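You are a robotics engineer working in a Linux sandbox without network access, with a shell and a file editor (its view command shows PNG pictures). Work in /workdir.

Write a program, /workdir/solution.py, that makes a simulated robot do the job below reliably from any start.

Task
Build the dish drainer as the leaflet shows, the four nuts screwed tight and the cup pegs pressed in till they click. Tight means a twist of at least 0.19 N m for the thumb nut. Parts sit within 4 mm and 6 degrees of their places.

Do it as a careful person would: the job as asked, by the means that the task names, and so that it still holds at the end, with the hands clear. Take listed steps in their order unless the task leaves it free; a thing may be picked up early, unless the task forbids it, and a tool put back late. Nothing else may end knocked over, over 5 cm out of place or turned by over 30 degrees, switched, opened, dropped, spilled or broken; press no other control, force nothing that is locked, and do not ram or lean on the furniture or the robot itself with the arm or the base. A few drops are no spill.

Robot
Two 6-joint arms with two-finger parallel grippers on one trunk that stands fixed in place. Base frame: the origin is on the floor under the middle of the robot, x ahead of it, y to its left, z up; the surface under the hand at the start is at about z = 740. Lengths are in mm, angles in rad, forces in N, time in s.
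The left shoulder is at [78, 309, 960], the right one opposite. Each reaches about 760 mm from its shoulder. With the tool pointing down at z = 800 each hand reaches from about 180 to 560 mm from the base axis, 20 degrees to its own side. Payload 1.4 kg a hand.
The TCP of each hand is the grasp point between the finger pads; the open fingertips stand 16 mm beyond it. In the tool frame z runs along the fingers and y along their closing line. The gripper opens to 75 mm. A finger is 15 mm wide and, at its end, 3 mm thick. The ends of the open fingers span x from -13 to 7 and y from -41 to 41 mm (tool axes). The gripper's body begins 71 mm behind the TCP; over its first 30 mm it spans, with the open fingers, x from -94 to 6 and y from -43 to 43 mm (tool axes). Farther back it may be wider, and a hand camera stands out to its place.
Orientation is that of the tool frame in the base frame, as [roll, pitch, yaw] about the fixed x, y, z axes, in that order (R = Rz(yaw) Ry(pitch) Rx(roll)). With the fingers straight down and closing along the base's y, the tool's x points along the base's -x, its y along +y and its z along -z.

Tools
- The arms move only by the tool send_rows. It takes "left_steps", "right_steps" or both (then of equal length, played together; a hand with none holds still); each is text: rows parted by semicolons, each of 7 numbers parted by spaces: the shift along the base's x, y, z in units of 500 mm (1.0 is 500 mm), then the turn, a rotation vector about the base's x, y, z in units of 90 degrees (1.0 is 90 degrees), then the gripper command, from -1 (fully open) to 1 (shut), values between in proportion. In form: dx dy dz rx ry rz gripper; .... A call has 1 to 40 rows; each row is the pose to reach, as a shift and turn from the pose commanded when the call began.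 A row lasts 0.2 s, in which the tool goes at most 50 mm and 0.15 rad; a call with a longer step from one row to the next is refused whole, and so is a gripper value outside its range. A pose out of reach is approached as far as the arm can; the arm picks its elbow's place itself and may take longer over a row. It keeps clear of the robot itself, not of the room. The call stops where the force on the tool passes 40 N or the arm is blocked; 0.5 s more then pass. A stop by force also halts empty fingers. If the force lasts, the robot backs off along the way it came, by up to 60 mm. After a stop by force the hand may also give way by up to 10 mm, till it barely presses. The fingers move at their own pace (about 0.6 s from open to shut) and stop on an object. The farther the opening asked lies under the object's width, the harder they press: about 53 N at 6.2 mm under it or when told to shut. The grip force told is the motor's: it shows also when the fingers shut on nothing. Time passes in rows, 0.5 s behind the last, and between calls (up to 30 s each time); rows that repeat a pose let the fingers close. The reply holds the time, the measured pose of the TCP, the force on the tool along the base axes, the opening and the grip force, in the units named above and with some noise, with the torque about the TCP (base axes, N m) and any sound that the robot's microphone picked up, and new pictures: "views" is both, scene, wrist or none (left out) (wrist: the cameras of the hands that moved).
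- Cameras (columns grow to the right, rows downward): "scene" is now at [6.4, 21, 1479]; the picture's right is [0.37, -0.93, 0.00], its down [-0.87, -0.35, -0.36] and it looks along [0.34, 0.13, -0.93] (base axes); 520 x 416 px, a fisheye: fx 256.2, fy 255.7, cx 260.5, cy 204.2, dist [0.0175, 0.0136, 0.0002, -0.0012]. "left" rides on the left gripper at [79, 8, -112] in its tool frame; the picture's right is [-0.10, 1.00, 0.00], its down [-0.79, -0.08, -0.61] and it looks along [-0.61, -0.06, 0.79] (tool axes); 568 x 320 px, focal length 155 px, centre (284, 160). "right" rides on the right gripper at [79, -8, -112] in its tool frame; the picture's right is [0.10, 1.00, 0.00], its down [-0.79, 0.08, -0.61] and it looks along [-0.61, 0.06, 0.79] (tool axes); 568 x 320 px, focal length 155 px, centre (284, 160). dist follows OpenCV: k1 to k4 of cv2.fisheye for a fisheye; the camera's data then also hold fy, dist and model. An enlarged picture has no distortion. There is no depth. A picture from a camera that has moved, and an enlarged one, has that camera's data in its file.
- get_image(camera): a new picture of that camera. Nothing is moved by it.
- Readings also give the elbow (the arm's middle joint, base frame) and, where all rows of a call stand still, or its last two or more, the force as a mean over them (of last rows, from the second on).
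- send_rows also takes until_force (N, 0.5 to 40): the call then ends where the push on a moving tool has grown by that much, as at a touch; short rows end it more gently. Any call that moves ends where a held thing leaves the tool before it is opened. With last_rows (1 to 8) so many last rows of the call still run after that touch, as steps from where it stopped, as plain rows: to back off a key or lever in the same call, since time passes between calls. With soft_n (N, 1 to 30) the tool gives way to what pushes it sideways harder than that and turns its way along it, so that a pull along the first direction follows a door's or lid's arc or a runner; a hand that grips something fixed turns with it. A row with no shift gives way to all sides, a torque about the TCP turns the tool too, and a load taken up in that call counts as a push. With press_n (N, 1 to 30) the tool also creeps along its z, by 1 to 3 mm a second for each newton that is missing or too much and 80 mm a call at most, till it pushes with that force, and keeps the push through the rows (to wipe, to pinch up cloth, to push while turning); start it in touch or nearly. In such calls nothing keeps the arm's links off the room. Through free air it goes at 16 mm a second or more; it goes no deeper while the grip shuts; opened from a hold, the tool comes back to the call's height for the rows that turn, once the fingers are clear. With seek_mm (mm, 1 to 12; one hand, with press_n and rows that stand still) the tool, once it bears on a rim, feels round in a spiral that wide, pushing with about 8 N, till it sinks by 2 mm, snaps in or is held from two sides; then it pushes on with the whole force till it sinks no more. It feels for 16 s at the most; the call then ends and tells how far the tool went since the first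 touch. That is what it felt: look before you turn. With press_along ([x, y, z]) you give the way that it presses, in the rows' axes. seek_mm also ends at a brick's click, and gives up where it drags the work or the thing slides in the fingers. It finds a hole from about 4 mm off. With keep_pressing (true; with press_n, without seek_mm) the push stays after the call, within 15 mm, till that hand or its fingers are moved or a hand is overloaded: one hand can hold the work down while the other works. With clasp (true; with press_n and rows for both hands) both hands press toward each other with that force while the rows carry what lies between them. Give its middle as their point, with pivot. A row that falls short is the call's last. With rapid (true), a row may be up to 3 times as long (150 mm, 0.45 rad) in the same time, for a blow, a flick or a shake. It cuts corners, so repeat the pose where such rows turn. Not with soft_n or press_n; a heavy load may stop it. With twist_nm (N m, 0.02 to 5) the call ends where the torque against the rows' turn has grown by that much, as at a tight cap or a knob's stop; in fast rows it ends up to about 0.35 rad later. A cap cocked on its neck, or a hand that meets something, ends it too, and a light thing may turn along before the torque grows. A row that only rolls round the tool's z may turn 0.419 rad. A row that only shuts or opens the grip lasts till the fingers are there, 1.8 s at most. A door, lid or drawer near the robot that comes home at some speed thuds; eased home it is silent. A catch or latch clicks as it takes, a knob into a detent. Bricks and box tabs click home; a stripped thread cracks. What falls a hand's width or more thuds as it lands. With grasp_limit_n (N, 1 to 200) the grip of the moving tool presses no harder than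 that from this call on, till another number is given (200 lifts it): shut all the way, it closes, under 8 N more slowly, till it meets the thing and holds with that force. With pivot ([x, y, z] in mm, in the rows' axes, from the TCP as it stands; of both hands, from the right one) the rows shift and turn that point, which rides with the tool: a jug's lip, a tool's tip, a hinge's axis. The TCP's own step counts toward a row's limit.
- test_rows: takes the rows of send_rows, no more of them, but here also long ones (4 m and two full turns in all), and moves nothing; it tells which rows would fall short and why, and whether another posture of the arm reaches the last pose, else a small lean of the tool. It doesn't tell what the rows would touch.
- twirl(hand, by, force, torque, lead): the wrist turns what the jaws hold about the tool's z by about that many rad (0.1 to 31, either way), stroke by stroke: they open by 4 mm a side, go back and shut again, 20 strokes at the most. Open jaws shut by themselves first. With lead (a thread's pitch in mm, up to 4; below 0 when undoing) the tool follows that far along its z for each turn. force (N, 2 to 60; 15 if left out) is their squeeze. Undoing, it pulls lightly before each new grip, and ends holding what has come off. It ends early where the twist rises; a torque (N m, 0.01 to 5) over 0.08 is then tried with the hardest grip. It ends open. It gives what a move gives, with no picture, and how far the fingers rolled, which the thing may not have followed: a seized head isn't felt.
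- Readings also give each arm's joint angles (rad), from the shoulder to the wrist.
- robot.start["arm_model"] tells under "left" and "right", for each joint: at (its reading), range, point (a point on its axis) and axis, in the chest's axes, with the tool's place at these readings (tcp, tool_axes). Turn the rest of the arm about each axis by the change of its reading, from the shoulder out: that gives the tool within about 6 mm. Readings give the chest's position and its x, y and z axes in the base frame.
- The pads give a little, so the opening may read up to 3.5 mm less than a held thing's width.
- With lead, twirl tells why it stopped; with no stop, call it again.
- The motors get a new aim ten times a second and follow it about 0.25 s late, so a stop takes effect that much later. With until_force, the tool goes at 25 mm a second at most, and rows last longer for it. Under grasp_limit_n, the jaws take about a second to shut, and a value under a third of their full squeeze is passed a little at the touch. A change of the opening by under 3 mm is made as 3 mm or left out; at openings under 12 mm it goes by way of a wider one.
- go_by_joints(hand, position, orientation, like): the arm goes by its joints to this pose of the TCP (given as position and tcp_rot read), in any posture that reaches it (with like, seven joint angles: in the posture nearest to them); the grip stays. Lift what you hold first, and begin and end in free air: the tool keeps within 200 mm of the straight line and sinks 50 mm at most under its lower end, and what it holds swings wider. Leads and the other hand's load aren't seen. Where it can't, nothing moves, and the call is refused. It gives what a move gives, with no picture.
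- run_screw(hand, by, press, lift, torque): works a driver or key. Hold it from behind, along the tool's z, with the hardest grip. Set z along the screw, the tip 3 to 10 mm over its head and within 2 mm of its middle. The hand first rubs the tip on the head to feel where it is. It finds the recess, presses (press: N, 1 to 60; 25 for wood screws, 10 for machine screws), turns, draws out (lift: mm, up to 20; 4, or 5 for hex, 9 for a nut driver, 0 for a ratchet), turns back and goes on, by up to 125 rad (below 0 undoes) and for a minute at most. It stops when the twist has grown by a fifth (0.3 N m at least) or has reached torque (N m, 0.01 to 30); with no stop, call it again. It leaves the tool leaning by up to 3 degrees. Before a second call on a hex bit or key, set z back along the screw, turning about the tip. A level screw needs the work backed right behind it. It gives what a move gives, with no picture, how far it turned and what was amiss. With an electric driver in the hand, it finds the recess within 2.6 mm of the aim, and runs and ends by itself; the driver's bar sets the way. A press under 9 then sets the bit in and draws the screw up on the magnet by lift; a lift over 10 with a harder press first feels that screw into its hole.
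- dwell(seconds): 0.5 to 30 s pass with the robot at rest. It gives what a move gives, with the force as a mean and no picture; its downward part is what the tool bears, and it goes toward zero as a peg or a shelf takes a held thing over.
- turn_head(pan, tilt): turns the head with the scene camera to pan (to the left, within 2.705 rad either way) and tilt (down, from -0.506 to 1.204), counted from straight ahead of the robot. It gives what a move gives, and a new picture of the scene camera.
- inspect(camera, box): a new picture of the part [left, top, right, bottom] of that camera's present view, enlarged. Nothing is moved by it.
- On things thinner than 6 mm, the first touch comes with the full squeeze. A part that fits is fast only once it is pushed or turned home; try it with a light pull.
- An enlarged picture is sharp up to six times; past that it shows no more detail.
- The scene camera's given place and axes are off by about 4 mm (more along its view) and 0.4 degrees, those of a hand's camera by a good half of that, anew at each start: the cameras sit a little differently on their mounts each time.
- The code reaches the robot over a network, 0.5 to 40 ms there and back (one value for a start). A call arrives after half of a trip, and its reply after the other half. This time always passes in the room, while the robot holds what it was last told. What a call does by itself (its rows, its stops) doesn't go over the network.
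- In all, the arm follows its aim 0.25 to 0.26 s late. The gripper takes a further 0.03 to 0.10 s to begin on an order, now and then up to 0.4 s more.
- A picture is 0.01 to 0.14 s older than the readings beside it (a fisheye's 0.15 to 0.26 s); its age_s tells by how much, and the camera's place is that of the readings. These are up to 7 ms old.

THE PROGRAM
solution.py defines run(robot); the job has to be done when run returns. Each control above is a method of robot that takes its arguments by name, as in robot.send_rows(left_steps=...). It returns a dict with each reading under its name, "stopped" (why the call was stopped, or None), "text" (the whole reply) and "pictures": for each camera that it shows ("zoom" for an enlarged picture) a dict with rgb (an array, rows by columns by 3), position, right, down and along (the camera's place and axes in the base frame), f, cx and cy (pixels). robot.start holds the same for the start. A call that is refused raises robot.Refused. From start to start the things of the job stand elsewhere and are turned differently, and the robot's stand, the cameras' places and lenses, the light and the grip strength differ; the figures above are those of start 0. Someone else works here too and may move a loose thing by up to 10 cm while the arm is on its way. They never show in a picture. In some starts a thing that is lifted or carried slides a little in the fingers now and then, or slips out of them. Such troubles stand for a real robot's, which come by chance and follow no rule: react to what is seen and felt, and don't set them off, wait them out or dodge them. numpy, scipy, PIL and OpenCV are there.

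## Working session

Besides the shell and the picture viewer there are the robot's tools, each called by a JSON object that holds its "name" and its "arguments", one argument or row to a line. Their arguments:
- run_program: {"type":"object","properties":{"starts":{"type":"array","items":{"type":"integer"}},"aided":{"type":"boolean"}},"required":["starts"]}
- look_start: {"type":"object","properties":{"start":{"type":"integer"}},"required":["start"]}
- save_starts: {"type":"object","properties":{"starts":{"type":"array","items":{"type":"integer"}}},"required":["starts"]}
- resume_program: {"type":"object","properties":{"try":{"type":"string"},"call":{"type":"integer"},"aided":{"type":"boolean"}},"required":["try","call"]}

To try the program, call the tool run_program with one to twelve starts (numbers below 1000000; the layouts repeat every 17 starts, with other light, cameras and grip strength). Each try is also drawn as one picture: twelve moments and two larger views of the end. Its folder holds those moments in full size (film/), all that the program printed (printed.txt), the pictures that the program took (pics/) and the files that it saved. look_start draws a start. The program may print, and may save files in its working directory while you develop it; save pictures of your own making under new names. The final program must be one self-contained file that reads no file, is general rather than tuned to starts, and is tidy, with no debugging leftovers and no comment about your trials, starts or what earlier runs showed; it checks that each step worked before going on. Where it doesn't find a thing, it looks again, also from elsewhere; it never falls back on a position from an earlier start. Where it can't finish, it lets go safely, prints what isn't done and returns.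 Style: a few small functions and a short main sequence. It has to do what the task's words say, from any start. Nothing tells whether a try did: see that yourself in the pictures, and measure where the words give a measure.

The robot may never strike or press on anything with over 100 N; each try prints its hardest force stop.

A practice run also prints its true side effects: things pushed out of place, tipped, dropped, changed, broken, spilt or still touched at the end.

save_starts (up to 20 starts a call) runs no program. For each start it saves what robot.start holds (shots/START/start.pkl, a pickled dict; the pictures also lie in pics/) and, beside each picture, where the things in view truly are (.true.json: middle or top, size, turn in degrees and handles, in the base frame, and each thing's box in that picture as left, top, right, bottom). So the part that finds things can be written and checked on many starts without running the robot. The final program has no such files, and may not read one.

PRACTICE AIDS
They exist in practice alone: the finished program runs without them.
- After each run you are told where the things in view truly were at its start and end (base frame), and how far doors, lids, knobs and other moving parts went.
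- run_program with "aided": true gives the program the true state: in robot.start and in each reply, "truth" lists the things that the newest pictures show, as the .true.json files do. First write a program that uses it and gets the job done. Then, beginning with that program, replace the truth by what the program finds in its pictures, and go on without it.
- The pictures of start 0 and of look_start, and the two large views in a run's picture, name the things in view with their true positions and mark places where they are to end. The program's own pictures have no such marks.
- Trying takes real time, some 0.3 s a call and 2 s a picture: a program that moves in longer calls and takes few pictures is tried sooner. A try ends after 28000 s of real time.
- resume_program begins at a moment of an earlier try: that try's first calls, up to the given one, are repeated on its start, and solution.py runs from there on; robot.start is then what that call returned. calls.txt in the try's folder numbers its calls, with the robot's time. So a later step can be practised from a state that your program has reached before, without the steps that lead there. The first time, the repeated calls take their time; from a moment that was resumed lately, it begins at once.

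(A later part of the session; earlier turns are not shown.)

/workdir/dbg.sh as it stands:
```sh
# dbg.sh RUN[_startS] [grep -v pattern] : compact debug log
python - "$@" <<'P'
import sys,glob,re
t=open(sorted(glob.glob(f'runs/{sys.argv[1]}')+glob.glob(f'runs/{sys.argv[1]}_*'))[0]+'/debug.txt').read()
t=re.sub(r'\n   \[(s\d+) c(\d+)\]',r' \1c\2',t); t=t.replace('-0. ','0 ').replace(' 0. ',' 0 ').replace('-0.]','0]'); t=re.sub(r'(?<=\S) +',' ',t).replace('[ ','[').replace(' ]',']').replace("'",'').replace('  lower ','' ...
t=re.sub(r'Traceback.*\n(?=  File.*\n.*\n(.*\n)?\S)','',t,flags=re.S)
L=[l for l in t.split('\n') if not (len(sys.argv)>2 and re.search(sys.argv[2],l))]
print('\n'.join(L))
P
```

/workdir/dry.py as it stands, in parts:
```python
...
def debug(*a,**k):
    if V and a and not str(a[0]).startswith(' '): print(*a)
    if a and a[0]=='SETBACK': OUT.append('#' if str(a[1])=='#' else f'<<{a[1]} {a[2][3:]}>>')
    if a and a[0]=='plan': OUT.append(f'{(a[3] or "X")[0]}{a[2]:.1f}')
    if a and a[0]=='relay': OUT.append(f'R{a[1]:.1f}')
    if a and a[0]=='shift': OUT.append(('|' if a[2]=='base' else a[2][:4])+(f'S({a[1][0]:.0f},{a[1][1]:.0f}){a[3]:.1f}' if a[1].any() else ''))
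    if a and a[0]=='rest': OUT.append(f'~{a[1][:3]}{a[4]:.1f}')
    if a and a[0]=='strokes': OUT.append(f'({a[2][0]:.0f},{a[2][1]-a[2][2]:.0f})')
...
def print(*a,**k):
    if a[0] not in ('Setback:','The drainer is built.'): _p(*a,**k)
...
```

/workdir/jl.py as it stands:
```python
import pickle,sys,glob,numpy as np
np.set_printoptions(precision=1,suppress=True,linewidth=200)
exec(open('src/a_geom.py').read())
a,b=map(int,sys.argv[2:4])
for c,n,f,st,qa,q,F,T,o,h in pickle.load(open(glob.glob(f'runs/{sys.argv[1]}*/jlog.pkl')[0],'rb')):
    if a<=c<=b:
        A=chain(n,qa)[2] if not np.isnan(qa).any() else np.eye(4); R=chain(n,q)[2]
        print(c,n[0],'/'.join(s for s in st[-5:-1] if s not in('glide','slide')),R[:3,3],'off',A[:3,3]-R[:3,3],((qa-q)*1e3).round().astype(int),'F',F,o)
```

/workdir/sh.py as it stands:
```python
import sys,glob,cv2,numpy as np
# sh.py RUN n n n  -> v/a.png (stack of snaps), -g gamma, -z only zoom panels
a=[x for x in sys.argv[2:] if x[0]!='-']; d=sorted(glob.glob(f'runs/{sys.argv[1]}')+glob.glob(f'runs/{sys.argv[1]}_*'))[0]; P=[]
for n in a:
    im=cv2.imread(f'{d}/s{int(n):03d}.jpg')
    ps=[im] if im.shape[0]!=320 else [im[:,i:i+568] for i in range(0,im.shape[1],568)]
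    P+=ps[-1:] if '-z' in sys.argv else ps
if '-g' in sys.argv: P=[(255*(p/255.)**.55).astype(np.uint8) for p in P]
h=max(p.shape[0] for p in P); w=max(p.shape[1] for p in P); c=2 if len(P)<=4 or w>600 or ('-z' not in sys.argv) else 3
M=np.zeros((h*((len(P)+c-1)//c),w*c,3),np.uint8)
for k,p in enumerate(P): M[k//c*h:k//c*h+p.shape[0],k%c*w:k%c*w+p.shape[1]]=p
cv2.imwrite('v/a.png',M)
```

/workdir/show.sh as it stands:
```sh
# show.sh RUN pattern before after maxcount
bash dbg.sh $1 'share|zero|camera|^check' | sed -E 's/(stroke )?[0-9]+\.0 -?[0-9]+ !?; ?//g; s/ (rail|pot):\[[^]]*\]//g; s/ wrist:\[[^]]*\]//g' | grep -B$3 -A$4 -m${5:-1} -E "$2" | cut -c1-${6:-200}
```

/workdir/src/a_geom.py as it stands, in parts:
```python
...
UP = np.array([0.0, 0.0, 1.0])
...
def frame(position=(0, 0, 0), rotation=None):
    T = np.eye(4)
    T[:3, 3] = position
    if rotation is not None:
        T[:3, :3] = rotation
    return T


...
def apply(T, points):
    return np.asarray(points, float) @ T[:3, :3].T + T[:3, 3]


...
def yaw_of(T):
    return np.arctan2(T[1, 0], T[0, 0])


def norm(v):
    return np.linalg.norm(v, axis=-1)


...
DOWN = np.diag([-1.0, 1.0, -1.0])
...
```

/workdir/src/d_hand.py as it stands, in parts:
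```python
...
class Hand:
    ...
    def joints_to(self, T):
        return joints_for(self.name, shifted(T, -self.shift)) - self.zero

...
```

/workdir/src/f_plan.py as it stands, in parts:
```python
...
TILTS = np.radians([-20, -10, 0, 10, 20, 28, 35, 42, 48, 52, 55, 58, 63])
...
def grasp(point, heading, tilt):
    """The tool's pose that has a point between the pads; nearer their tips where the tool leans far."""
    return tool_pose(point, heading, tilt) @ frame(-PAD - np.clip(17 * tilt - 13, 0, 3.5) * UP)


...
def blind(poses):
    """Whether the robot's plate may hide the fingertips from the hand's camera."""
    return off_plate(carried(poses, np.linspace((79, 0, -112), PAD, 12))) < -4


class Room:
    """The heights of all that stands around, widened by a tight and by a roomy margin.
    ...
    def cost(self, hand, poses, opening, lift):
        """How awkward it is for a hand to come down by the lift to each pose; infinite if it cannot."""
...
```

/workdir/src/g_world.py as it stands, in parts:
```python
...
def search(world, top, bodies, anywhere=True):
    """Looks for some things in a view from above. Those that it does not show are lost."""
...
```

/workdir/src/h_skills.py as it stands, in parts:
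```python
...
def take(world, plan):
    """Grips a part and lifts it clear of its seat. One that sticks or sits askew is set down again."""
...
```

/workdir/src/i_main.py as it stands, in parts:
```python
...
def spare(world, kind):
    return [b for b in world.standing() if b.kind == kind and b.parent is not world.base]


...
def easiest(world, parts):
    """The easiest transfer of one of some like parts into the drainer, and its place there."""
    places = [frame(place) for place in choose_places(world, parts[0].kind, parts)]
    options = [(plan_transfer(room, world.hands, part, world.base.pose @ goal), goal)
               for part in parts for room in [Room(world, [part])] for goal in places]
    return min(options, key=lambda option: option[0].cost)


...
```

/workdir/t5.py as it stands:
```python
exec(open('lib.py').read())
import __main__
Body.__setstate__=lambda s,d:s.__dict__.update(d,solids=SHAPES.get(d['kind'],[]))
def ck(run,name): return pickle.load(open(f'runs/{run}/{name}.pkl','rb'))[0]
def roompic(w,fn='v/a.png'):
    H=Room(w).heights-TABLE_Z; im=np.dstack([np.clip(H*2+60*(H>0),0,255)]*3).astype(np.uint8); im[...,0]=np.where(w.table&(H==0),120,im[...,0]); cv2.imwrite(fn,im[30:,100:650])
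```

```bash
cd /workdir && cat > x2.py <<'E'
exec(open('t5.py').read())
w=ck('054_start128','nut1')
nut=spare(w,'nut')[0]
plan,goal=easiest(w,[nut]); print(plan.cost,plan.hand.name,plan.take.round(2))
T=plan.take; print('tilt',np.degrees(np.arccos(-T[2,2])),'heading',np.degrees(yaw_of(T@frame(rotation=DOWN))), plan.hand.joints_to(T))
print('tips',[apply(T,(0,s*19,16)).round(1) for s in (1,-1)], 'cam',apply(T,(79,0,-112)))
hand=plan.hand
room=Room(w,[nut])
for hand in w.hands:
  for tilt in TILTS:
    P=np.array([grasp(nut.place+9.5*UP,h,tilt) for h in np.radians(np.arange(-180,180,15))])
    c=room.cost(hand,P,38,15); b=blind(P)
    print(hand.name,round(np.degrees(tilt)),' '.join(f'{h}:{x:.1f}{"b"*bool(k)}' for h,x,k in zip(np.arange(-180,180,15),c,b) if np.isfinite(x)))
E
python x2.py; python sh.py 054_start128 1
```

```text
3.128509455968988 left [[ -0.98   0.09  -0.17 183.61]
 [  0.09   1.     0.02 -52.4 ]
 [  0.17   0.    -0.98 758.62]
 [  0.     0.     0.     1.  ]]
tilt 9.999999999981258 heading -4.99999999999447 [1.12 0.79 1.67 0.72 1.44 0.97]
tips [array([182.5, -33.2, 742.9]), array([179.2, -71.1, 742.9])] cam [125.48 -47.31 882.64]
left -20 -15:2.9b 0:2.3b 15:2.9b
left -10 0:2.7b
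left 0 
left 10 
left 20 
left 28 
left 35 
left 42 
left 48 
left 52 
left 55 
left 58 
left 63 
right -20 -15:2.9b 0:2.3b 15:2.9b
right -10 0:2.7b
right 0 
right 10 
right 20 
right 28 
right 35 
right 42 
right 48 
right 52 
right 55 
right 58 
right 63 
```

View /workdir/runs/054_start128/film/00_0s.png

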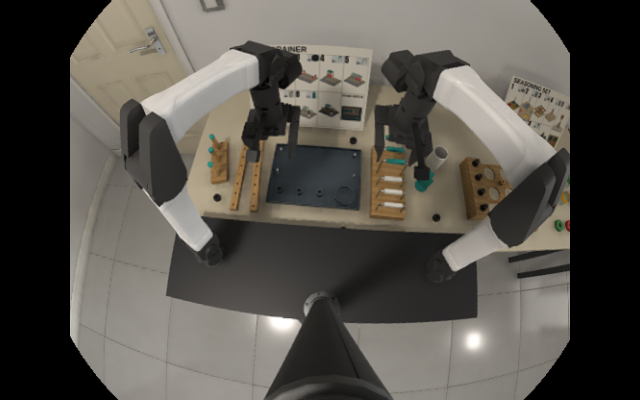

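```bash
cd /workdir && ls -d runs/0[45]* | wc -l; grep -l "left the tool" runs/*/debug.txt | while read f; do echo "$f: $(grep -A1 'left the tool' $f | grep SETBACK | sed -E "s/SETBACK the (.*) is not in the (.*) hand .*'carry', (.*), '_logged.*\] /\1 \2 \3 /" | tr -d "'" | tr '\n' '|') $(grep VERDICT $f | cut -c1-17)"; done; for r in 04{1..9} 05{0..4}; do echo -n "$r:$(ls -d runs/${r}_* 2>/dev/null | wc -l) "; done; cat t3.py
```

```text
87
runs/041_start1/debug.txt: tall hoop right take, go, slide, glide 1006|tall hoop right take, go, slide, glide 1104| VERDICT 15 of 17:
runs/041_start3/debug.txt: SETBACK the tall hoop is not in the right hand [<lambda>, get_ready, survey, park, move, go, slide, glide, _logged, send] 1273| VERDICT 8 of 17: 
runs/043_start36/debug.txt:  VERDICT 8 of 17: 
runs/043_start38/debug.txt: tall hoop right take, go, slide, glide 1111| VERDICT 8 of 17: 
runs/043_start39/debug.txt: tall hoop right give, travel, move, swing, glide 1295| VERDICT 9 of 17: 
runs/046_start1/debug.txt:  VERDICT 0 of 17: 
runs/046_start13/debug.txt:  VERDICT 0 of 17: 
runs/046_start2/debug.txt:  VERDICT 0 of 17: 
runs/046_start4/debug.txt:  VERDICT 0 of 17: 
runs/052_start56/debug.txt: tall hoop right take, go, slide, glide 1004| VERDICT 15 of 17:
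runs/052_start66/debug.txt: tall hoop right take, go, slide, glide 1317| VERDICT 6 of 17: 
runs/053_start93/debug.txt: pot left give, travel, move, go, slide, glide 123|tall hoop left give, travel, move, go, slide, glide 1031| VERDICT 8 of 17: 
runs/054_start110/debug.txt: pot left give, travel, move, go, slide, glide 1677| VERDICT 13 of 17:
runs/054_start112/debug.txt: rail left give, travel, move, go, slide, glide 221| VERDICT 15 of 17:
runs/054_start113/debug.txt: tall hoop right take, go, slide, glide 1229| VERDICT 15 of 17:
041:12 042:1 043:12 044:1 045:1 046:6 047:6 048:1 049:1 050:6 051:1 052:12 053:12 054:12 import glob,re,numpy as np,sys
for f in sorted(sum([glob.glob(f'runs/{r}*/debug.txt') for r in sys.argv[1:]],[])):
    L=open(f).read().split('\n')
    for i,l in enumerate(L):
        if l.startswith('  slide'):
            v=np.array(re.search(r'\[(.*?)\]',l)[1].split(),float)
            if np.linalg.norm(v)>3.5: print(f[5:16],re.sub(r'\s+',' ',l),'| prev',L[i-1][:12],'|',L[i+1][8:30],L[i+2].strip(),re.sub(r'\s+',' ',L[i+3])[:90])
```

```bash
cd /workdir && python t3.py 052 053 054 | cut -c1-190
```

```text
052_start51  slide [-0. 0.1 11. ] | prev   lifted pot | 'pot': 0.95, 'base': 0 [s154 c1504]  TRUE pot held [-5.2 -1.4 -0.1] tilt 1 rel [-0.1 0.5 -0.1]
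052_start51  slide [6.9 0.1 9.8] | prev   lower 80.9 | 'divider': 0.22, 'base [s164 c1579]  TRUE divider held [ -4. -2.4 -12.4] tilt 1 rel [ -0.5 -1.7 -12.4]
052_start51  slide [5.1 0.1 7.4] | prev    [s165 c15 | 'divider': 0.09, 'base [s166 c1600]  TRUE divider held [ -1.8 -2.5 -22.8] tilt 2 rel [ -0.5 0.6 -22.8]
052_start51  slide [4.5 0. 6.6] | prev SETBACK the  | 'divider': 0.11} wrist [s173 c1669]  TRUE divider held [ 0.7 1.1 -27.3] tilt 2 
052_start51  slide [-4.6 0. -6.6] | prev SETBACK the  | 'divider': 0.13} wrist [s174 c1676]  TRUE divider held [ -2.2 3.7 -19.8] tilt 2 
052_start54  slide [ 1.9 -0. 3.5] | prev   lifted nut | 'nut': 0.82, 'base': 0 [s61 c720]  TRUE nut held [-1. -2.2 -3.3] tilt 0 rel [-4. 2.4 -3.3]
052_start54  slide [0. 0. 5.] | prev   lifted low | 'low hoop': 0.66, 'bas [s139 c1487]  TRUE low hoop held [-4.1 1.2 0.1] tilt 1 rel [-1.5 1. 0.1]
052_start54  slide [ 0. 0. -4.] | prev   lifted pot | 'pot': 0.85, 'base': 0 [s195 c1906]  TRUE pot held [-5.6 -2.4 3.1] tilt 1 rel [1.6 0.2 3.1]
052_start56  slide [ 0. 0. -5.] | prev   lifted peg | 'peg': 1.0, 'base': 0. [s141 c1458]  TRUE peg held [-145.9 -434.6 41.1] tilt 0 rel [ 440.3 -117.1 41.1]
052_start59  slide [-0. 0. -4.] | prev   lifted low | 'low hoop': 0.7, 'base [s123 c1289]  TRUE low hoop held [-3.1 5.1 3.4] tilt 1 rel [-0.4 -0.7 3.4]
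052_start61  slide [-0. 0.1 -7. ] | prev   lower 23.9 | 'low hoop': 0.72, 'bas [s132 c1355]  TRUE low hoop held [-0.6 1.6 5.4] tilt 0 rel [ 0.3 -0. 5.4]
052_start61  slide [10.2 0.1 6.3] | prev   lifted pot | 'pot': 0.87, 'base': 0 [s157 c1558]  TRUE pot held [-3.4 0.8 1.9] tilt 2 rel [ 1.9 -0.1 1.9]
052_start67  slide [-0. 0. -4.] | prev   lower 22.2 | 'low hoop': 0.68, 'bas [s122 c1275]  TRUE low hoop held [-1.2 -4.6 2.4] tilt 1 rel [-0.2 -0.8 2.4]
052_start78  slide [ 4.2 -0. 2.7] | prev   lifted pot | 'pot': 0.86, 'base': 0 [s159 c1540]  TRUE pot held [-1.9 -0.4 -0.1] tilt 0 rel [-2.9 1.1 -0.1]
053_start88  slide [ 2.3 -0. 3.3] 0.25 0.48 | prev   lifted nut | 'nut': 0.54, 'base': 0 [s83 c909]  TRUE nut held [ 8.3 7. -4.3] tilt 1 rel [-7.4 -3.3 -4.3]
053_start96  slide [ 1. -0.1 5.9] 0.76 0.99 | prev   lower 22.1 | 'tall hoop': 0.84, 'ba [s114 c1237]  TRUE tall hoop held [ 4.3 -1.9 0.7] tilt 1 rel [-0.5 -0.7 0.7]
053_start98  slide [-1.2 0. 6.9] 0.53 0.92 | prev   lifted pot | 'pot': 0.96, 'base': 0 [s146 c1464]  TRUE pot held [-8.9 -3.1 -0.1] tilt 0 rel [-0.5 0.3 -0.1]
053_start99  slide [ 4.1 -0. 2.9] 0.13 0.93 | prev   lifted nut | 'nut': 0.97, 'base': 0 [s78 c883]  TRUE nut held [ 0.1 -1.8 -1.6] tilt 1 rel [ 0.7 0.7 -1.6]
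054_start10  slide [ 0. -0. 4.] 0.66 1.00 | prev   lifted rai | 'rail': 1.0, 'base': 0 [s24 c307]  TRUE rail held [ 1.2 -3. -1. ] tilt 0 rel [ 0.2 -0.7 -1. ]
054_start10  slide [0. 0. 4.] 0.67 1.00 | prev   lifted rai | 'rail': 1.0, 'base': 0 [s21 c278]  TRUE rail held [ -8. -11.1 -0.1] tilt 1 rel [-0.8 -0.3 -0.1]
054_start10  slide [-0. -0. 8.] 0.72 0.87 | prev   lifted low | 'low hoop': 0.74, 'bas [s129 c1403]  TRUE low hoop held [5.3 3.5 0.2] tilt 0 rel [0.7 1. 0.2]
054_start10  slide [ 0. 0. -5.] 0.42 0.68 | prev   lifted pot | 'pot': 0.84, 'base': 0 [s180 c1784]  TRUE pot held [5.1 1.2 2.9] tilt 1 rel [-0.4 0.6 2.9]
054_start10  slide [ 0.7 0. -3.9] 0.64 0.94 | prev   lifted peg | 'peg': 0.95, 'base': 0 [s146 c1486]  TRUE peg held [ 1.8 68.4 33.6] tilt 1 rel [-68.6 -0.8 33.6]
054_start11  slide [ 0. 0. -5.] 0.44 0.58 | prev   lifted pot | 'pot': 0.84} wrist:[0. [s3 c134]  TRUE pot held [0.2 1.6 2.5] tilt 1 
054_start11  slide [-0.9 0. -5.9] 0.47 0.52 | prev   lower 33.0 | 'rail': 0.75, 'base':  [s31 c358]  TRUE rail held [1.8 2.9 5. ] tilt 5 rel [2.6 2.6 5. ]
054_start11  slide [0.4 0. 4. ] 0.44 0.80 | prev   seated 0 2 | 'rail': 0.95, 'base':  [s32 c362]  TRUE rail held [2.1 4.6 2.9] tilt 5 rel [0.4 1.6 2.9]
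054_start11  slide [-0. -0. 4.] 0.75 0.80 | prev   lifted low | 'low hoop': 0.71, 'bas [s146 c1465]  TRUE low hoop held [1.9 2.5 0.2] tilt 2 rel [-0.4 -2. 0.2]
054_start11  slide [ 0.7 0. -3.9] 0.64 0.94 | prev   lifted peg | 'peg': 0.97, 'base': 0 [s160 c1574]  TRUE peg held [ 7.3 62.7 37.4] tilt 0 rel [-65. -1.8 37.4]
054_start11  slide [-0. -0. 5.] 0.64 0.95 | prev   lifted peg | 'peg': 1.0, 'base': 0. [s132 c1434]  TRUE peg held [ 4.7 -4.2 -0.7] tilt 2 rel [ 0.9 0.8 -0.7]
054_start11  slide [1.3 0. 3.8] 0.81 0.93 | prev   lifted tal | 'tall hoop': 0.83, 'ba [s102 c1114]  TRUE tall hoop held [-3.3 -0.9 1.4] tilt 0 rel [ 0.3 -2.5 1.4]
054_start11  slide [6.7 0. 4.3] 0.50 0.51 | prev   lifted pot | 'pot': 0.43, 'base': 0 [s151 c1470]  TRUE pot held [-2.8 0.7 -9.2] tilt 0 rel [-0.8 -0.6 -9.2]
054_start11  slide [1. 0.1 5.9] 0.74 0.90 | prev   lifted tal | 'tall hoop': 0.82, 'ba [s104 c1155]  TRUE tall hoop held [-2.5 -4.5 -0.5] tilt 2 rel [-0. -1.5 -0.5]
054_start11  slide [-0.7 0. 3.9] 0.60 0.97 | prev   lifted pot | 'pot': 0.98, 'base': 0 [s143 c1424]  TRUE pot held [ 1.3 -3.8 -0.3] tilt 1 rel [ 0.1 -0.4 -0.3]
054_start11  slide [ 1.5 -0. -3.7] 0.57 0.61 | prev   lower 7.0  | 'nut': 0.71, 'base': 0 [s88 c970]  TRUE nut held [-9.6 -3.4 3. ] tilt 0 rel [-0.4 -0.7 3. ]
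054_start11  slide [ 1.9 0. -4.6] 0.58 0.59 | prev   seated 0 0 | 'nut': 0.73, 'base': 0 [s93 c998]  TRUE nut held [-10.3 -2.2 9.4] tilt 1 rel [-1.5 -1.5 9.4]
054_start11  slide [-1.9 -0. 4.6] 0.77 0.72 | prev   lower 9.3  | 'nut': 0.68, 'base': 0 [s96 c1016]  TRUE nut held [-9.5 -1.1 4.7] tilt 0 rel [-0.2 -1.2 4.7]
054_start11  slide [ 1.9 0. -4.6] 0.54 0.67 | prev   seated 0 0 | 'nut': 0.73, 'base': 0 [s97 c1020]  TRUE nut held [-10.3 -1. 9.5] tilt 1 rel [-0.5 -2. 9.5]
054_start11  slide [ 1.9 -0. -4.6] 0.50 0.57 | prev   seated 0 - | 'nut': 0.65, 'base': 0 [s109 c1080]  TRUE nut held [-12.4 5.6 5.3] tilt 2 rel [-0.1 -1.6 5.3]
054_start11  slide [-1.9 -0. 4.6] 0.52 0.56 | prev   lower 6.6  | 'nut': 0.66, 'base': 0 [s115 c1107]  TRUE nut held [-18.4 16.9 0.9] tilt 0 rel [3.6 1.4 0.9]
054_start12  slide [ 0.7 -0. -3.9] 0.15 0.29 | prev   lifted nut | 'nut': 0.09, 'base': 0 [s67 c861]  TRUE nut held [ 0.8 -0.6 -5.9] tilt 90 rel [-1.4 0.8 -5.9]
054_start12  slide [ 0.7 0. -3.9] 0.15 0.29 | prev    [s68 c877 | 'nut': 0.09, 'base': 0 [s69 c884]  TRUE nut held [ 0.9 -1. -6.1] tilt 90 rel [-1.5 1.1 -6.1]
054_start12  slide [ 0.9 0. -4.9] 0.15 0.46 | prev    [s70 c900 | 'nut': 0.39, 'base': 0 [s71 c906]  TRUE nut held [-1.7 -4.5 -2.3] tilt 90 rel [ 1.7 -0.3 -2.3]
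054_start12  slide [ 0.7 -0. -3.9] 0.43 0.48 | prev   lower 3.6  | 'nut': 0.46, 'base': 0 [s74 c920]  TRUE nut held [-2. -4. 2.8] tilt 90 rel [ 1.1 -0.2 2.8]
054_start12  slide [-1.7 0. 6.8] 0.22 0.24 | prev   seated 0 0 | 'nut': 0.22, 'base': 0 [s82 c959]  TRUE nut held [-4. -5.6 6.1] tilt 90 rel [ 2.1 -2.3 6.1]
054_start12  slide [ 0.9 0.1 -4.9] 0.20 0.46 | prev    [s83 c974 | 'nut': 0.52, 'base': 0 [s84 c980]  TRUE nut held [-3.4 -3.3 -1.5] tilt 90 rel [ 0.3 -2.2 -1.5]
054_start12  slide [-0.8 0. 3.9] 0.77 0.55 | prev   seated 0 0 | 'nut': 0.79, 'base': 0 [s96 c1046]  TRUE nut held [ 0.9 -2.1 -5.6] tilt 89 rel [-0.5 1.5 -5.6]
054_start12  slide [-0.7 0. 3.9] 0.76 0.55 | prev   seated 0 0 | 'nut': 0.79, 'base': 1 [s100 c1070]  TRUE nut held [ 0.8 -2.6 -6.4] tilt 90 rel [-0.1 1.5 -6.4]
054_start12  slide [-0.7 0. 3.9] 0.61 0.61 | prev   seated 0 5 | 'nut': 0.67, 'base': 1 [s112 c1138]  TRUE nut held [ 0.6 -2.6 -7. ] tilt 90 rel [-0.3 1.1 -7. ]
054_start12  slide [ 1.4 -0. -7.9] 0.20 0.49 | prev SETBACK the  | 'nut': 0.49} wrist:[0. [s124 c1241]  TRUE nut held [-6. 3.4 -2.2] tilt 90 
```

```bash
cd /workdir && python jl.py 054_start113 1224 1232; python jl.py 054_start110 1668 1679;  python jl.py 054_start112 214 223; python jl.py 053_start93 1024 1033; python jl.py 053_start93 116 125
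```

```text
1224 r take/approach/come_down/settle [ 526.2 -328.4  859.9] off [ 0.6 -1.8  0.3] [-1 -4  6 -9  8 -7] F [ 4.3 -1.1  1.1] 25.2
1225 r take/approach/come_down/settle [ 527.6 -329.1  861.7] off [-0.1 -1.6 -0.3] [ 0 -2  3 -4  9 -5] F [-5.8  0.1 -0.7] 25.2
1226 r carry/take/close/set_opening [ 526.9 -329.7  860.9] off [ 0.6 -1.   0.5] [-1  0 -3 -1  3 -6] F [ 1.1  0.7 -1.2] 11.9
1227 r add_part/carry/take/close [ 526.9 -329.7  860.9] off [ 0.6 -1.   0.5] [-1  0 -3 -1  3 -6] F [-0.2  0.5 -0.4] 11.9
1228 r add_part/carry/take/set_opening [ 526.9 -329.4  861. ] off [ 0.6 -1.3  0.4] [-1  0 -2 -1  3 -5] F [1.1 0.1 1.1] 11.2
1229 r take/go [ 526.3 -328.9  894.6] off [0. 0. 0.] [0 0 0 0 0 0] F [-0.9 -0.2 -2.4] 0.0
1230 l back_off/relax [ 113.9  537.3 1020.7] off [-0.   0.6  0.1] [ 1 -3  3 -5  0 -6] F [ 0.  -1.7 -1.2] 35.4
1231 r back_off/relax [ 526.  -329.   894.3] off [0.3 0.1 0.3] [ 1  0 -2  0  1  0] F [ 2.8 -1.3 -0.3] 0.0
1232 r <lambda>/get_ready/back_off/set_opening [ 525.9 -329.   894.2] off [0.4 0.1 0.4] [ 1  1 -3  1  1  0] F [ 0.2 -0.8  0.7] 8.2
1668 l take/approach/come_down/settle [360.4 430.8 836. ] off [ 1.8  0.6 -0.5] [  1   8 -10   3   0   0] F [-3.3 -0.7  0.1] 75.0
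1669 l approach/g/look_at/view [360.4 430.8 836.1] off [ 1.8  0.6 -0.6] [  1   8 -10   2   0  -2] F [-3.5 -1.8  0. ] 75.0
1671 l come_down/settle [359.6 431.5 820.2] off [ 0.9 -0.4 -1.9] [ 4 10 -6  1  3  1] F [-0.6 -0.4  1.4] 75.0
1672 l take/approach/come_down/settle [360.3 431.  818. ] off [ 0.9 -0.2 -1.3] [ 3  8 -7  3  3  2] F [-0.6  0.3  1.9] 75.0
1673 l carry/take/close/set_opening [360.1 431.3 817.3] off [ 1.1 -0.5 -0.6] [ 3  6 -7  3 -1 -3] F [2.6 1.2 0.1] 55.4
1674 l add_part/carry/take/close [360.1 431.3 817.3] off [ 1.1 -0.5 -0.6] [ 3  6 -7  3 -1 -3] F [3.1 1.1 0.2] 55.4
1675 l add_part/carry/take/set_opening [360.1 431.4 817.3] off [ 1.1 -0.6 -0.6] [ 4  7 -8  5  0 -4] F [-0.4 -0.1  0.5] 54.7
1676 l take/go [357.6 432.1 831.1] off [ 2.4 -0.7  1.2] [  5   3 -11   6  -1   0] F [ 0.4  0.  -2.2] 54.7
1677 l move/go [396.6 433.3 853.5] off [0. 0. 0.] [0 0 0 0 0 0] F [-3.  -1.  -0.4] 0.0
1678 l back_off/relax [396.7 433.3 853.5] off [-0.1  0.   0. ] [0 0 1 0 0 0] F [-3.6 -2.2  0.5] 0.0
1679 l <lambda>/get_ready/back_off/set_opening [396.  433.4 853. ] off [ 0.6 -0.1  0.5] [ 1 -1 -2  0  1  0] F [-0.1  0.9 -0.4] 8.0
215 l come_down/settle [474.9 238.6 760.1] off [ 0.5 -0.5 -1.7] [ 1  5 -1 -5  1 -1] F [-0.2 -0.3  2. ] 36.1
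216 l take/approach/come_down/settle [475.1 238.5 758.7] off [ 0.7 -0.8 -1.6] [ 2  4  1 -8  1  0] F [-0.4  0.2  1.1] 36.1
217 l carry/take/close/set_opening [475.6 237.8 757.8] off [ 0.2 -0.1 -0.7] [ 1  2  1 -3  1  0] F [-1.3  0.9  0.5] 23.9
218 l add_part/carry/take/close [475.6 237.8 757.8] off [ 0.2 -0.1 -0.7] [ 1  2  1 -3  1  0] F [-0.2 -0.5 -0.4] 23.9
219 l add_part/carry/take/set_opening [475.6 237.9 757.8] off [ 0.2 -0.2 -0.7] [ 1  2  1 -3  1  0] F [ 0.3 -0.6  0.6] 23.2
220 l take/go [474.3 238.7 771.2] off [ 1.2 -0.8  1.7] [ 1 -4  0 -2 -1  1] F [ 0.2  0.2 -3.4] 23.2
221 l move/go [531.9 238.3 801.5] off [0. 0. 0.] [0 0 0 0 0 0] F [-3.7 -0.2  0.1] 0.0
222 l back_off/relax [531.9 238.3 801.5] off [0. 0. 0.] [0 0 0 0 0 0] F [-3.4  0.5  0.1] 0.0
223 l <lambda>/get_ready/back_off/set_opening [531.9 238.2 801.6] off [-0.   0.1 -0.1] [0 0 0 0 0 0] F [-0.5 -0.2  0.6] 8.0
1024 l take/approach/come_down/settle [ 491.5 -135.5  877.3] off [1.  0.8 2. ] [ -1 -10  12 -10   3  -6] F [ 5.6 -4.4 -0.3] 25.9
1025 l take/approach/come_down/settle [ 491.6 -135.5  877.3] off [1.4 0.7 2.8] [-1 -9  7 -5  3 -6] F [ 1.5 -2.3 -1.6] 25.9
1026 l take/approach/come_down/settle [ 493.3 -135.9  880.9] off [0.  1.1 0. ] [-1 -4  7  0  0 -8] F [ 7.9 -5.3 -0.1] 25.9
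1027 l carry/take/close/set_opening [ 492.8 -135.6  880.5] off [0.5 0.8 0.4] [ -1  -8  15 -12   1  -6] F [-1.3 -0.1  0. ] 11.8
1028 l add_part/carry/take/close [ 492.8 -135.6  880.5] off [0.5 0.8 0.4] [ -1  -8  15 -12   1  -6] F [ 0.  -0.7  1. ] 11.8
1029 l add_part/carry/take/set_opening [ 492.3 -135.7  880.1] off [1.  0.9 0.8] [-2 -6 10 -8  1 -7] F [-7.9  4.8 -0.1] 11.1
1030 l take/go [ 491.9 -135.5  915.4] off [ 0.2 -0.   0.7] [  0  -6  11 -10  -2  -4] F [-4.5  3.5 -2.3] 11.1
1031 l move/go [ 472.6 -117.1  984.2] off [0. 0. 0.] [0 0 0 0 0 0] F [ 0.5 -1.  -1. ] 0.0
1032 l back_off/relax [ 472.6 -117.1  984.3] off [ 0.  -0.  -0.1] [0 0 1 0 0 0] F [ 0.4  0.4 -0.8] 0.0
1033 l <lambda>/get_ready/back_off/set_opening [ 472.7 -117.7  985.6] off [-0.1  0.6 -1.4] [-1 -1  5 -1  0  0] F [-3.8  2.  -1.6] 8.0
116 l approach/g/look_at/view [287.5  -4.1 840.6] off [-0.1 -0.   0.9] [-1 -1 -2  4 -3  0] F [ 2.8 -2.3 -0.8] 75.0
118 l come_down/settle [288.1  -3.9 822.1] off [0.4 0.2 0.2] [-2 -1  2 -2 -2  1] F [-2.3  1.8  0.9] 75.0
119 l carry/take/close/set_opening [287.9  -4.  822. ] off [0.6 0.3 0.3] [-2 -2  2 -2 -2  2] F [-0.6  0.  -0.2] 55.4
120 l slide_aside/carry/take/close [287.9  -4.  822. ] off [0.6 0.3 0.3] [-2 -2  2 -2 -2  2] F [ 0.  -0.8 -0.1] 55.4
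121 l slide_aside/carry/take/set_opening [287.9  -3.9 822.1] off [0.6 0.2 0.2] [-2  0  0  0 -2  2] F [ 1.8 -2.8  0.1] 54.7
122 l take/go [286.7  -2.9 836.3] off [ 1.1 -0.9  0.9] [ 0  1 -5  1  0  0] F [-0.1  0.3 -2. ] 54.7
123 l move/go [317.9  -0.5 882.1] off [0. 0. 0.] [0 0 0 0 0 0] F [0.4 0.3 0. ] 0.0
124 l back_off/relax [318.   -0.3 882.1] off [-0.1 -0.2  0. ] [ 1  1 -1  0  0 -1] F [-2.   0.7 -0.4] 0.0
125 l <lambda>/get_ready/back_off/set_opening [317.9  -0.4 882.2] off [ 0.  -0.1 -0.1] [0 0 0 0 0 0] F [-0.6  0.1  0. ] 8.0
```

```bash
cd /workdir && bash show.sh 054_start118 "nut is not seen" 42 12 1 150 | grep -v "^  miss" ; bash show.sh 054_start118 "low hoop is not seen" 5 1 1 170; bash show.sh 054_start111 "holder is not where" 6 8 1 170
```

```text
  look {nut: 0.68, base: 0.97, rail: 0.96} pinch:[0.3 0 0.1 0 -2.4 0.1] base:[-0.3 0.1 0 0 0 1.] s106c1063
  TRUE nut held [-11.3 5.6 1.2] tilt 1 rel [1.2 -1.9 1.2]
  look {nut: 0.65, base: 0.97, rail: 0.96} pinch:[0.4 0 0.4 0.1 -4. 0.1] base:[0 0.2 0 0 0 1.3] s107c1067
  TRUE nut held [-11. 6. 0.4] tilt 2 rel [0.9 -2. 0.4]
6.5 0 -5.7; lower 5.4 1 -5.4; lower 4.2 2 -5.7; lower 3.5 3 -2.8;
  slide [-0.4 0 0.9] 0.62 0.63
  look {nut: 0.65, base: 0.89, rail: 0.99} pinch:[0.1 0 0.2 0 -1.8 0] base:[-1.5 -0.4 0 0 0 -2.] s108c1076
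  TRUE nut held [-11.5 5.2 2.6] tilt 1 rel [0.1 -0.9 2.6]
  seated 0 -2.5 [0 -0.6 5.6 2. 5.2 14.2]
  slide [1.9 0 -4.6] 0.50 0.57
  look {nut: 0.65, base: 0.9, rail: 0.95} pinch:[0.1 -0.1 0.3 -0.6 -5.4 -0.2] base:[0.9 -0.1 0 0 0 -1.8] s109c1080
  TRUE nut held [-12.4 5.6 5.3] tilt 2 rel [-0.1 -1.6 5.3]
  look {nut: 0.66, base: 0.95, rail: 0.98} pinch:[0.1 -0.1 0.4 -0.7 -2.2 -0.2] base:[0.6 1. 0 0 0 8.] s110c1084
  TRUE nut held [-12.7 7. 6.5] tilt 1 rel [1.8 -0.5 6.5]
  look {nut: 0.65, base: 0.94, rail: 0.98} pinch:[0.2 -0.1 0.5 -0.7 1.9 -0.2] base:[1.1 0.9 0 0 0 9.] s111c1088
  TRUE nut held [-13.7 8.9 5.7] tilt 1 rel [0.7 0.6 5.7]
  look {nut: 0.66, base: 0.93, rail: 0.97} pinch:[0.1 -0.2 0.4 -0.9 -1.5 -0.4] base:[1. 0.9 0 0 0 9.6] s112c1092
  TRUE nut held [-14.4 9.6 4.6] tilt 1 rel [1.8 -0.2 4.6]
  look {nut: 0.67, base: 0.92, rail: 0.94} pinch:[0.2 -0.1 0.5 -0.7 0.4 -0.2] base:[1.2 1.2 0 0 0 13.] s113c1096
  TRUE nut held [-16.4 12.3 4.3] tilt 1 rel [1.9 -0.8 4.3]
  look {nut: 0.66, base: 0.95, rail: 0.96} pinch:[0.2 -0.1 0.4 -0.6 -0.5 -0.2] base:[1.2 0.8 0 0 0 8.8] s114c1100
  TRUE nut held [-17.5 14.2 3.4] tilt 2 rel [1.8 0.4 3.4]
6.6 0 -5.1; lower 2.6 1 3.2;
  slide [-1.9 0 4.6] 0.52 0.56
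  look {nut: 0.66, base: 0.7, rail: 0.82} pinch:[-0.2 0 -0.2 0 6.6 0.2] base:[0.5 0.5 0 0 0 6.] s115c1107
  TRUE nut held [-18.4 16.9 0.9] tilt 0 rel [3.6 1.4 0.9]
  seated 0 5 [3.7 -0.1 0.9 3.3 11.2 -8.6]
  look {nut: 0.45, base: 0.33, rail: 0.95} base:[0.5 0.3 0 0 0 -1.] nut:[0.5 0.4 0 -0.5 13.6 0] s116c1115
  TRUE nut stand [-18.5 19.5 0] tilt 0 rel [0.4 1.1 0]
CHECKPOINT nut0s 1115
strokes 1.2238461498554773 [0 132. -24.]
  look {nut: 0.0, base: 0.29, rail: 0.75} base:[0.7 0.1 0 0 0 -1.9] nut:[0 0 0 0 0 0.] s117c1121
  TRUE nut stand [-11.5 31.4 0] tilt 0 rel [0 0.5 0]
SETBACK the nut is not seen where it was [<lambda>, build, do_step, screw, approach, g, look_at] 1121
find base 0.76 [360.1 -57.6 740.]
find pot 0.71 [500.4 -216.3 740.] s118c1136
CHECKPOINT nut 1136
shift [0. 0 0.] base inf
CHECKPOINT nut0s 1136
strokes 1.1538461538461537 [0 120. -36.]
  look {nut: 0.88, base: 0.56, rail: 0.9} base:[-1.2 0 0 0 0 1.] nut:[0 0.4 0 0.2 3.5 -0.1] s119c1142
  TRUE nut stand [-9.6 -2.5 0] tilt 0 rel [-0.1 0.9 0]
  look {nut: 0.85, base: 0.5, rail: 0.92} base:[0.5 -0.3 0 0 0 -2.6] nut:[0.1 0 0 0.5 3.4 -0.1] s120c1148
  TRUE nut stand [-10.3 -3.1 -0.1] tilt 0 rel [0 0.9 -0.1]
  there nut [-1.1 0.9 -0.7] [0.1 0.7 0.2 -0.4 0.2 -2.4]
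look {nut: 0.81, base: 0.62, rail: 0.94} base:[-0.6 0.3 0 0 0 -3.7] nut:[-0.1 0.3 0 -0.2 -0.2 0.2] s121c1234
  TRUE low hoop stand [-7.4 -2.8 0.3] tilt 0 rel [-0.2 -0.2 0.3]
CHECKPOINT low_hoop1 1501
plan low hoop 0.0 right [340.5 -344.1 745.2] [85. 38. 8.8]
  look {low hoop: 0.02, hoop holder: 0.47} hoop holder:[0.3 -0.4 0 0 0 14.7] low hoop:[0 0 0 0 10.1 0] s160c1506
  TRUE low hoop stand [-26.4 -5.8 -0.4] tilt 2 
SETBACK the low hoop is not seen where it was [<lambda>, build, do_step, add_part, carry, take, approach, g, look_at] 1506
CHECKPOINT low_hoop 1521
  look {low hoop: 0.68, base: 0.97, rail: 0.94} base:[1. 0.8 0 0 0 -1.7] low hoop:[0.3 0.1 0 -0.7 -29.8 4.] s120c1329
  TRUE low hoop stand [3.3 -3.2 -0.8] tilt 2 rel [-0.7 0.3 -0.8]
CHECKPOINT low_hoop1 1329
plan low hoop 0.0 right [334.9 -192.4 745.] [85. 38. 8.8]
  look {low hoop: 0.01, hoop holder: 0.36} hoop holder:[-0.4 0.1 0 0 0 12.6] low hoop:[0 0 0 0 -6.5 0.1] s121c1334
  TRUE low hoop stand [-19.9 -3.8 -0.5] tilt 2 
SETBACK the hoop holder is not where it was [<lambda>, build, do_step, add_part, carry, take, approach, g, look_at] 1334
find hoop holder 0.46 [386.9 -195.9 740.] s122c1349
CHECKPOINT low_hoop 1349
shift [0. 0 0.] base inf
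CHECKPOINT low_hoop1 1349
plan low hoop 0.0 right [365.9 -195.6 745.] [85. 38. 8.8]
  look {low hoop: 0.74, hoop holder: 0.59} hoop holder:[0.4 0.5 0 0 0 5.1] low hoop:[0.1 0.1 0 -2.2 13.9 2.] s123c1355
  TRUE low hoop stand [2.7 -3.9 -0.5] tilt 2 
  look {low hoop: 0.81, hoop holder: 0.73} hoop holder:[0 -0.1 0 0 0 0.6] low hoop:[-0.4 -0.1 0 0.3 19.8 -2.2] s124c1361
```

```bash
cd /workdir && bash show.sh 054_start118 "s106c1063" 78 0 1 130 | grep -v -E "^  miss" | sed -E 's/pinch:\[[^]]*\] base:\[[^]]*\]//' 
```

```text
  TRUE nut held [-9.2 -3.4 -2.2] tilt 2 rel [-0.3 -0.5 -2.2]
  seated 6 0 [-2.9 5.8 3.8 4.1 4. 2.3]
  slide [1.1 0 -2.8] 0.62 0.61
  look {nut: 0.61, base: 0.93, rail: 0.97}  s85c954
  TRUE nut held [-8.8 -2.9 -0.9] tilt 2 rel [-0.9 -0.5 -0.9]
  look {nut: 0.68, base: 0.9, rail: 0.99}  s86c958
  TRUE nut held [-8.8 -3.6 -1.3] tilt 2 rel [-0.7 -0.4 -1.3]
  look {nut: 0.69, base: 0.91, rail: 0.95}  s87c962
  TRUE nut held [-9. -3.5 -1.] tilt 2 rel [-0.6 -0.7 -1.]
7.0 0 -0.8; lower 3.0 0 -2.1; lower -1.1 0 -0.2; lower -2.0 1 9.6;
  slide [1.5 0 -3.7] 0.57 0.61
  look {nut: 0.71, base: 0.99, rail: 0.99}  s88c970
  TRUE nut held [-9.6 -3.4 3.] tilt 0 rel [-0.4 -0.7 3.]
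  seated 0 0 [-0.2 -0.1 3. -2.8 -9.1 15.]
  slide [-0.7 0 1.9] 0.60 0.53
  look {nut: 0.64, base: 0.93, rail: 0.97}  s89c974
  TRUE nut held [-9. -2.4 5.3] tilt 0 rel [-1.7 -0.5 5.3]
  look {nut: 0.73, base: 0.95, rail: 0.98}  s90c978
  TRUE nut held [-9.2 -3.9 5.2] tilt 1 rel [-0.3 -0.6 5.2]
  look {nut: 0.71, base: 0.95, rail: 0.99}  s91c982
  TRUE nut held [-10. -3.5 5.9] tilt 1 rel [-0.6 -1.2 5.9]
7.0 0 -1.3; lower 4.7 0 5.0; lower 4.4 1 7.8; lower 4.6 2 8.9; lower 4.5 3 7.7; lower 4.4 4 8.2; lower 4.3 5 9.0; lower 4.4 6 9.6;
  slide [0.8 0 -1.8] 0.70 0.72
  look {nut: 0.69, base: 0.94, rail: 0.98}  s92c994
  TRUE nut held [-9.9 -2.5 5.1] tilt 0 rel [-0.2 -0.9 5.1]
  seated 0 0 [-0.1 -0.3 5.1 7.5 13. 2.9]
  slide [1.9 0 -4.6] 0.58 0.59
  look {nut: 0.73, base: 0.81, rail: 0.71}  s93c998
  TRUE nut held [-10.3 -2.2 9.4] tilt 1 rel [-1.5 -1.5 9.4]
  look {nut: 0.76, base: 0.95, rail: 0.97}  s94c1002
  TRUE nut held [-9.8 -2.3 9.8] tilt 0 rel [-0.4 -1. 9.8]
  look {nut: 0.77, base: 1.0, rail: 0.98}  s95c1006
  TRUE nut held [-9. -2. 10.] tilt 0 rel [-0.5 -0.1 10.]
9.3 1 3.4; lower 9.1 2 3.2; lower 9.3 3 4.2; lower 9.1 4 7.7; lower 9.2 5 5.6; lower 9.3 6 4.5;
  slide [-1.9 0 4.6] 0.77 0.72
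  look {nut: 0.68, base: 0.97, rail: 0.96}  s96c1016
  TRUE nut held [-9.5 -1.1 4.7] tilt 0 rel [-0.2 -1.2 4.7]
  seated 0 0 [-0.1 -0.6 4.7 9.5 -0.2 11.1]
  slide [1.9 0 -4.6] 0.54 0.67
  look {nut: 0.73, base: 0.79, rail: 0.79}  s97c1020
  TRUE nut held [-10.3 -1. 9.5] tilt 1 rel [-0.5 -2. 9.5]
  look {nut: 0.69, base: 0.93, rail: 0.98}  s98c1024
  TRUE nut held [-10.5 0.1 9.] tilt 0 rel [-0.1 -2.3 9.]
  look {nut: 0.69, base: 0.96, rail: 0.98}  s99c1028
  TRUE nut held [-10.8 2.2 9.1] tilt 0 rel [-0.1 -0.9 9.1]
  look {nut: 0.7, base: 0.94, rail: 0.95}  s100c1032
  TRUE nut held [-12.5 2.7 9.1] tilt 0 rel [0.6 -0.7 9.1]
8.1 0 0.2; lower 7.6 1 7.7; lower 7.7 2 6.5; lower 7.7 3 7.1; lower 7.7 4 6.9; lower 7.4 5 6.2; lower 7.2 6 9.2;
  slide [-0.4 0 0.9] 0.63 0.65
  look {nut: 0.68, base: 0.92, rail: 0.9}  s101c1043
  TRUE nut held [-13.3 5. 8.7] tilt 0 rel [1.2 -1.4 8.7]
  seated 0 2.5 [1. -0.5 8.7 -5.6 12.3 -6.6]
  slide [0.4 0 -0.9] 0.61 0.61
  look {nut: 0.67, base: 0.94, rail: 0.93}  s102c1047
  TRUE nut held [-13.7 4.7 4.8] tilt 1 rel [0.1 -1.9 4.8]
  look {nut: 0.72, base: 0.99, rail: 0.96}  s103c1051
  TRUE nut held [-12. 4.7 4.4] tilt 1 rel [1.2 -0.6 4.4]
  look {nut: 0.66, base: 1.0, rail: 0.96}  s104c1055
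  TRUE nut held [-11.2 5.8 3.4] tilt 1 rel [0.1 -1.9 3.4]
  look {nut: 0.68, base: 0.97, rail: 0.95}  s105c1059
  TRUE nut held [-10.7 5.7 1.9] tilt 1 rel [-0.2 -1.1 1.9]
  look {nut: 0.68, base: 0.97, rail: 0.96}  s106c1063
```

```bash
cd /workdir && cat > t32.py <<'E'
import glob,re,numpy as np,sys
R=[]
for f in sorted(sum([glob.glob(f'runs/{r}*/debug.txt') for r in sys.argv[1:]],[])):
    if 'start128' in f: continue
    L=open(f).read().split('\n')
    for i,l in enumerate(L):
        if l.startswith('  slide'):
            m=re.search(r'\[(.*?)\] (\S+) (\S+)',l); v=np.array(m[1].split(),float); n=np.linalg.norm(v)*np.sign(v[2])
            if abs(n)>3.5:
                t=re.search(r'TRUE (.*) held \[(.*?)\]',L[i+3])
                if t:
                    e=np.array(t[2].split(),float)
                    R.append((float(m[3])-float(m[2]),f[5:17],t[1],n,m[2],m[3],e[2] if np.hypot(*e[:2])<30 else np.nan,L[i-1][:10]))
for r in sorted(R): print('%.2f %s %-9s %5.1f %s %s err %.1f %s'%r)
E
python t32.py 053 054
```

```text
-0.05 054_start118 nut         5.0 0.77 0.72 err 4.7   lower 9.
0.01 054_start112 pot         8.0 0.50 0.51 err -9.2   lifted p
0.01 054_start118 nut        -5.0 0.58 0.59 err 9.4   seated 0
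0.04 054_start118 nut        -4.0 0.57 0.61 err 3.0   lower 7.
0.04 054_start118 nut         5.0 0.52 0.56 err 0.9   lower 6.
0.05 054_start110 low hoop    4.0 0.75 0.80 err 0.2   lifted l
0.05 054_start110 rail       -6.0 0.47 0.52 err 5.0   lower 33
0.07 054_start118 nut        -5.0 0.50 0.57 err 5.3   seated 0
0.12 054_start112 tall hoop   4.0 0.81 0.93 err 1.4   lifted t
0.13 054_start118 nut        -5.0 0.54 0.67 err 9.5   seated 0
0.14 054_start110 pot        -5.0 0.44 0.58 err 2.5   lifted p
0.15 054_start105 low hoop    8.0 0.72 0.87 err 0.2   lifted l
0.16 054_start113 tall hoop   6.0 0.74 0.90 err -0.5   lifted t
0.23 053_start88/ nut         4.0 0.25 0.48 err -4.3   lifted n
0.23 053_start96/ tall hoop   6.0 0.76 0.99 err 0.7   lower 22
0.26 054_start105 pot        -5.0 0.42 0.68 err 2.9   lifted p
0.30 054_start107 peg        -4.0 0.64 0.94 err nan   lifted p
0.30 054_start110 peg        -4.0 0.64 0.94 err nan   lifted p
0.31 054_start111 peg         5.0 0.64 0.95 err -0.7   lifted p
0.33 054_start104 rail        4.0 0.67 1.00 err -0.1   lifted r
0.34 054_start103 rail        4.0 0.66 1.00 err -1.0   lifted r
0.36 054_start110 rail        4.0 0.44 0.80 err 2.9   seated 0
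0.37 054_start115 pot         4.0 0.60 0.97 err -0.3   lifted p
0.39 053_start98/ pot         7.0 0.53 0.92 err -0.1   lifted p
0.80 053_start99/ nut         5.0 0.13 0.93 err -1.6   lifted n
```

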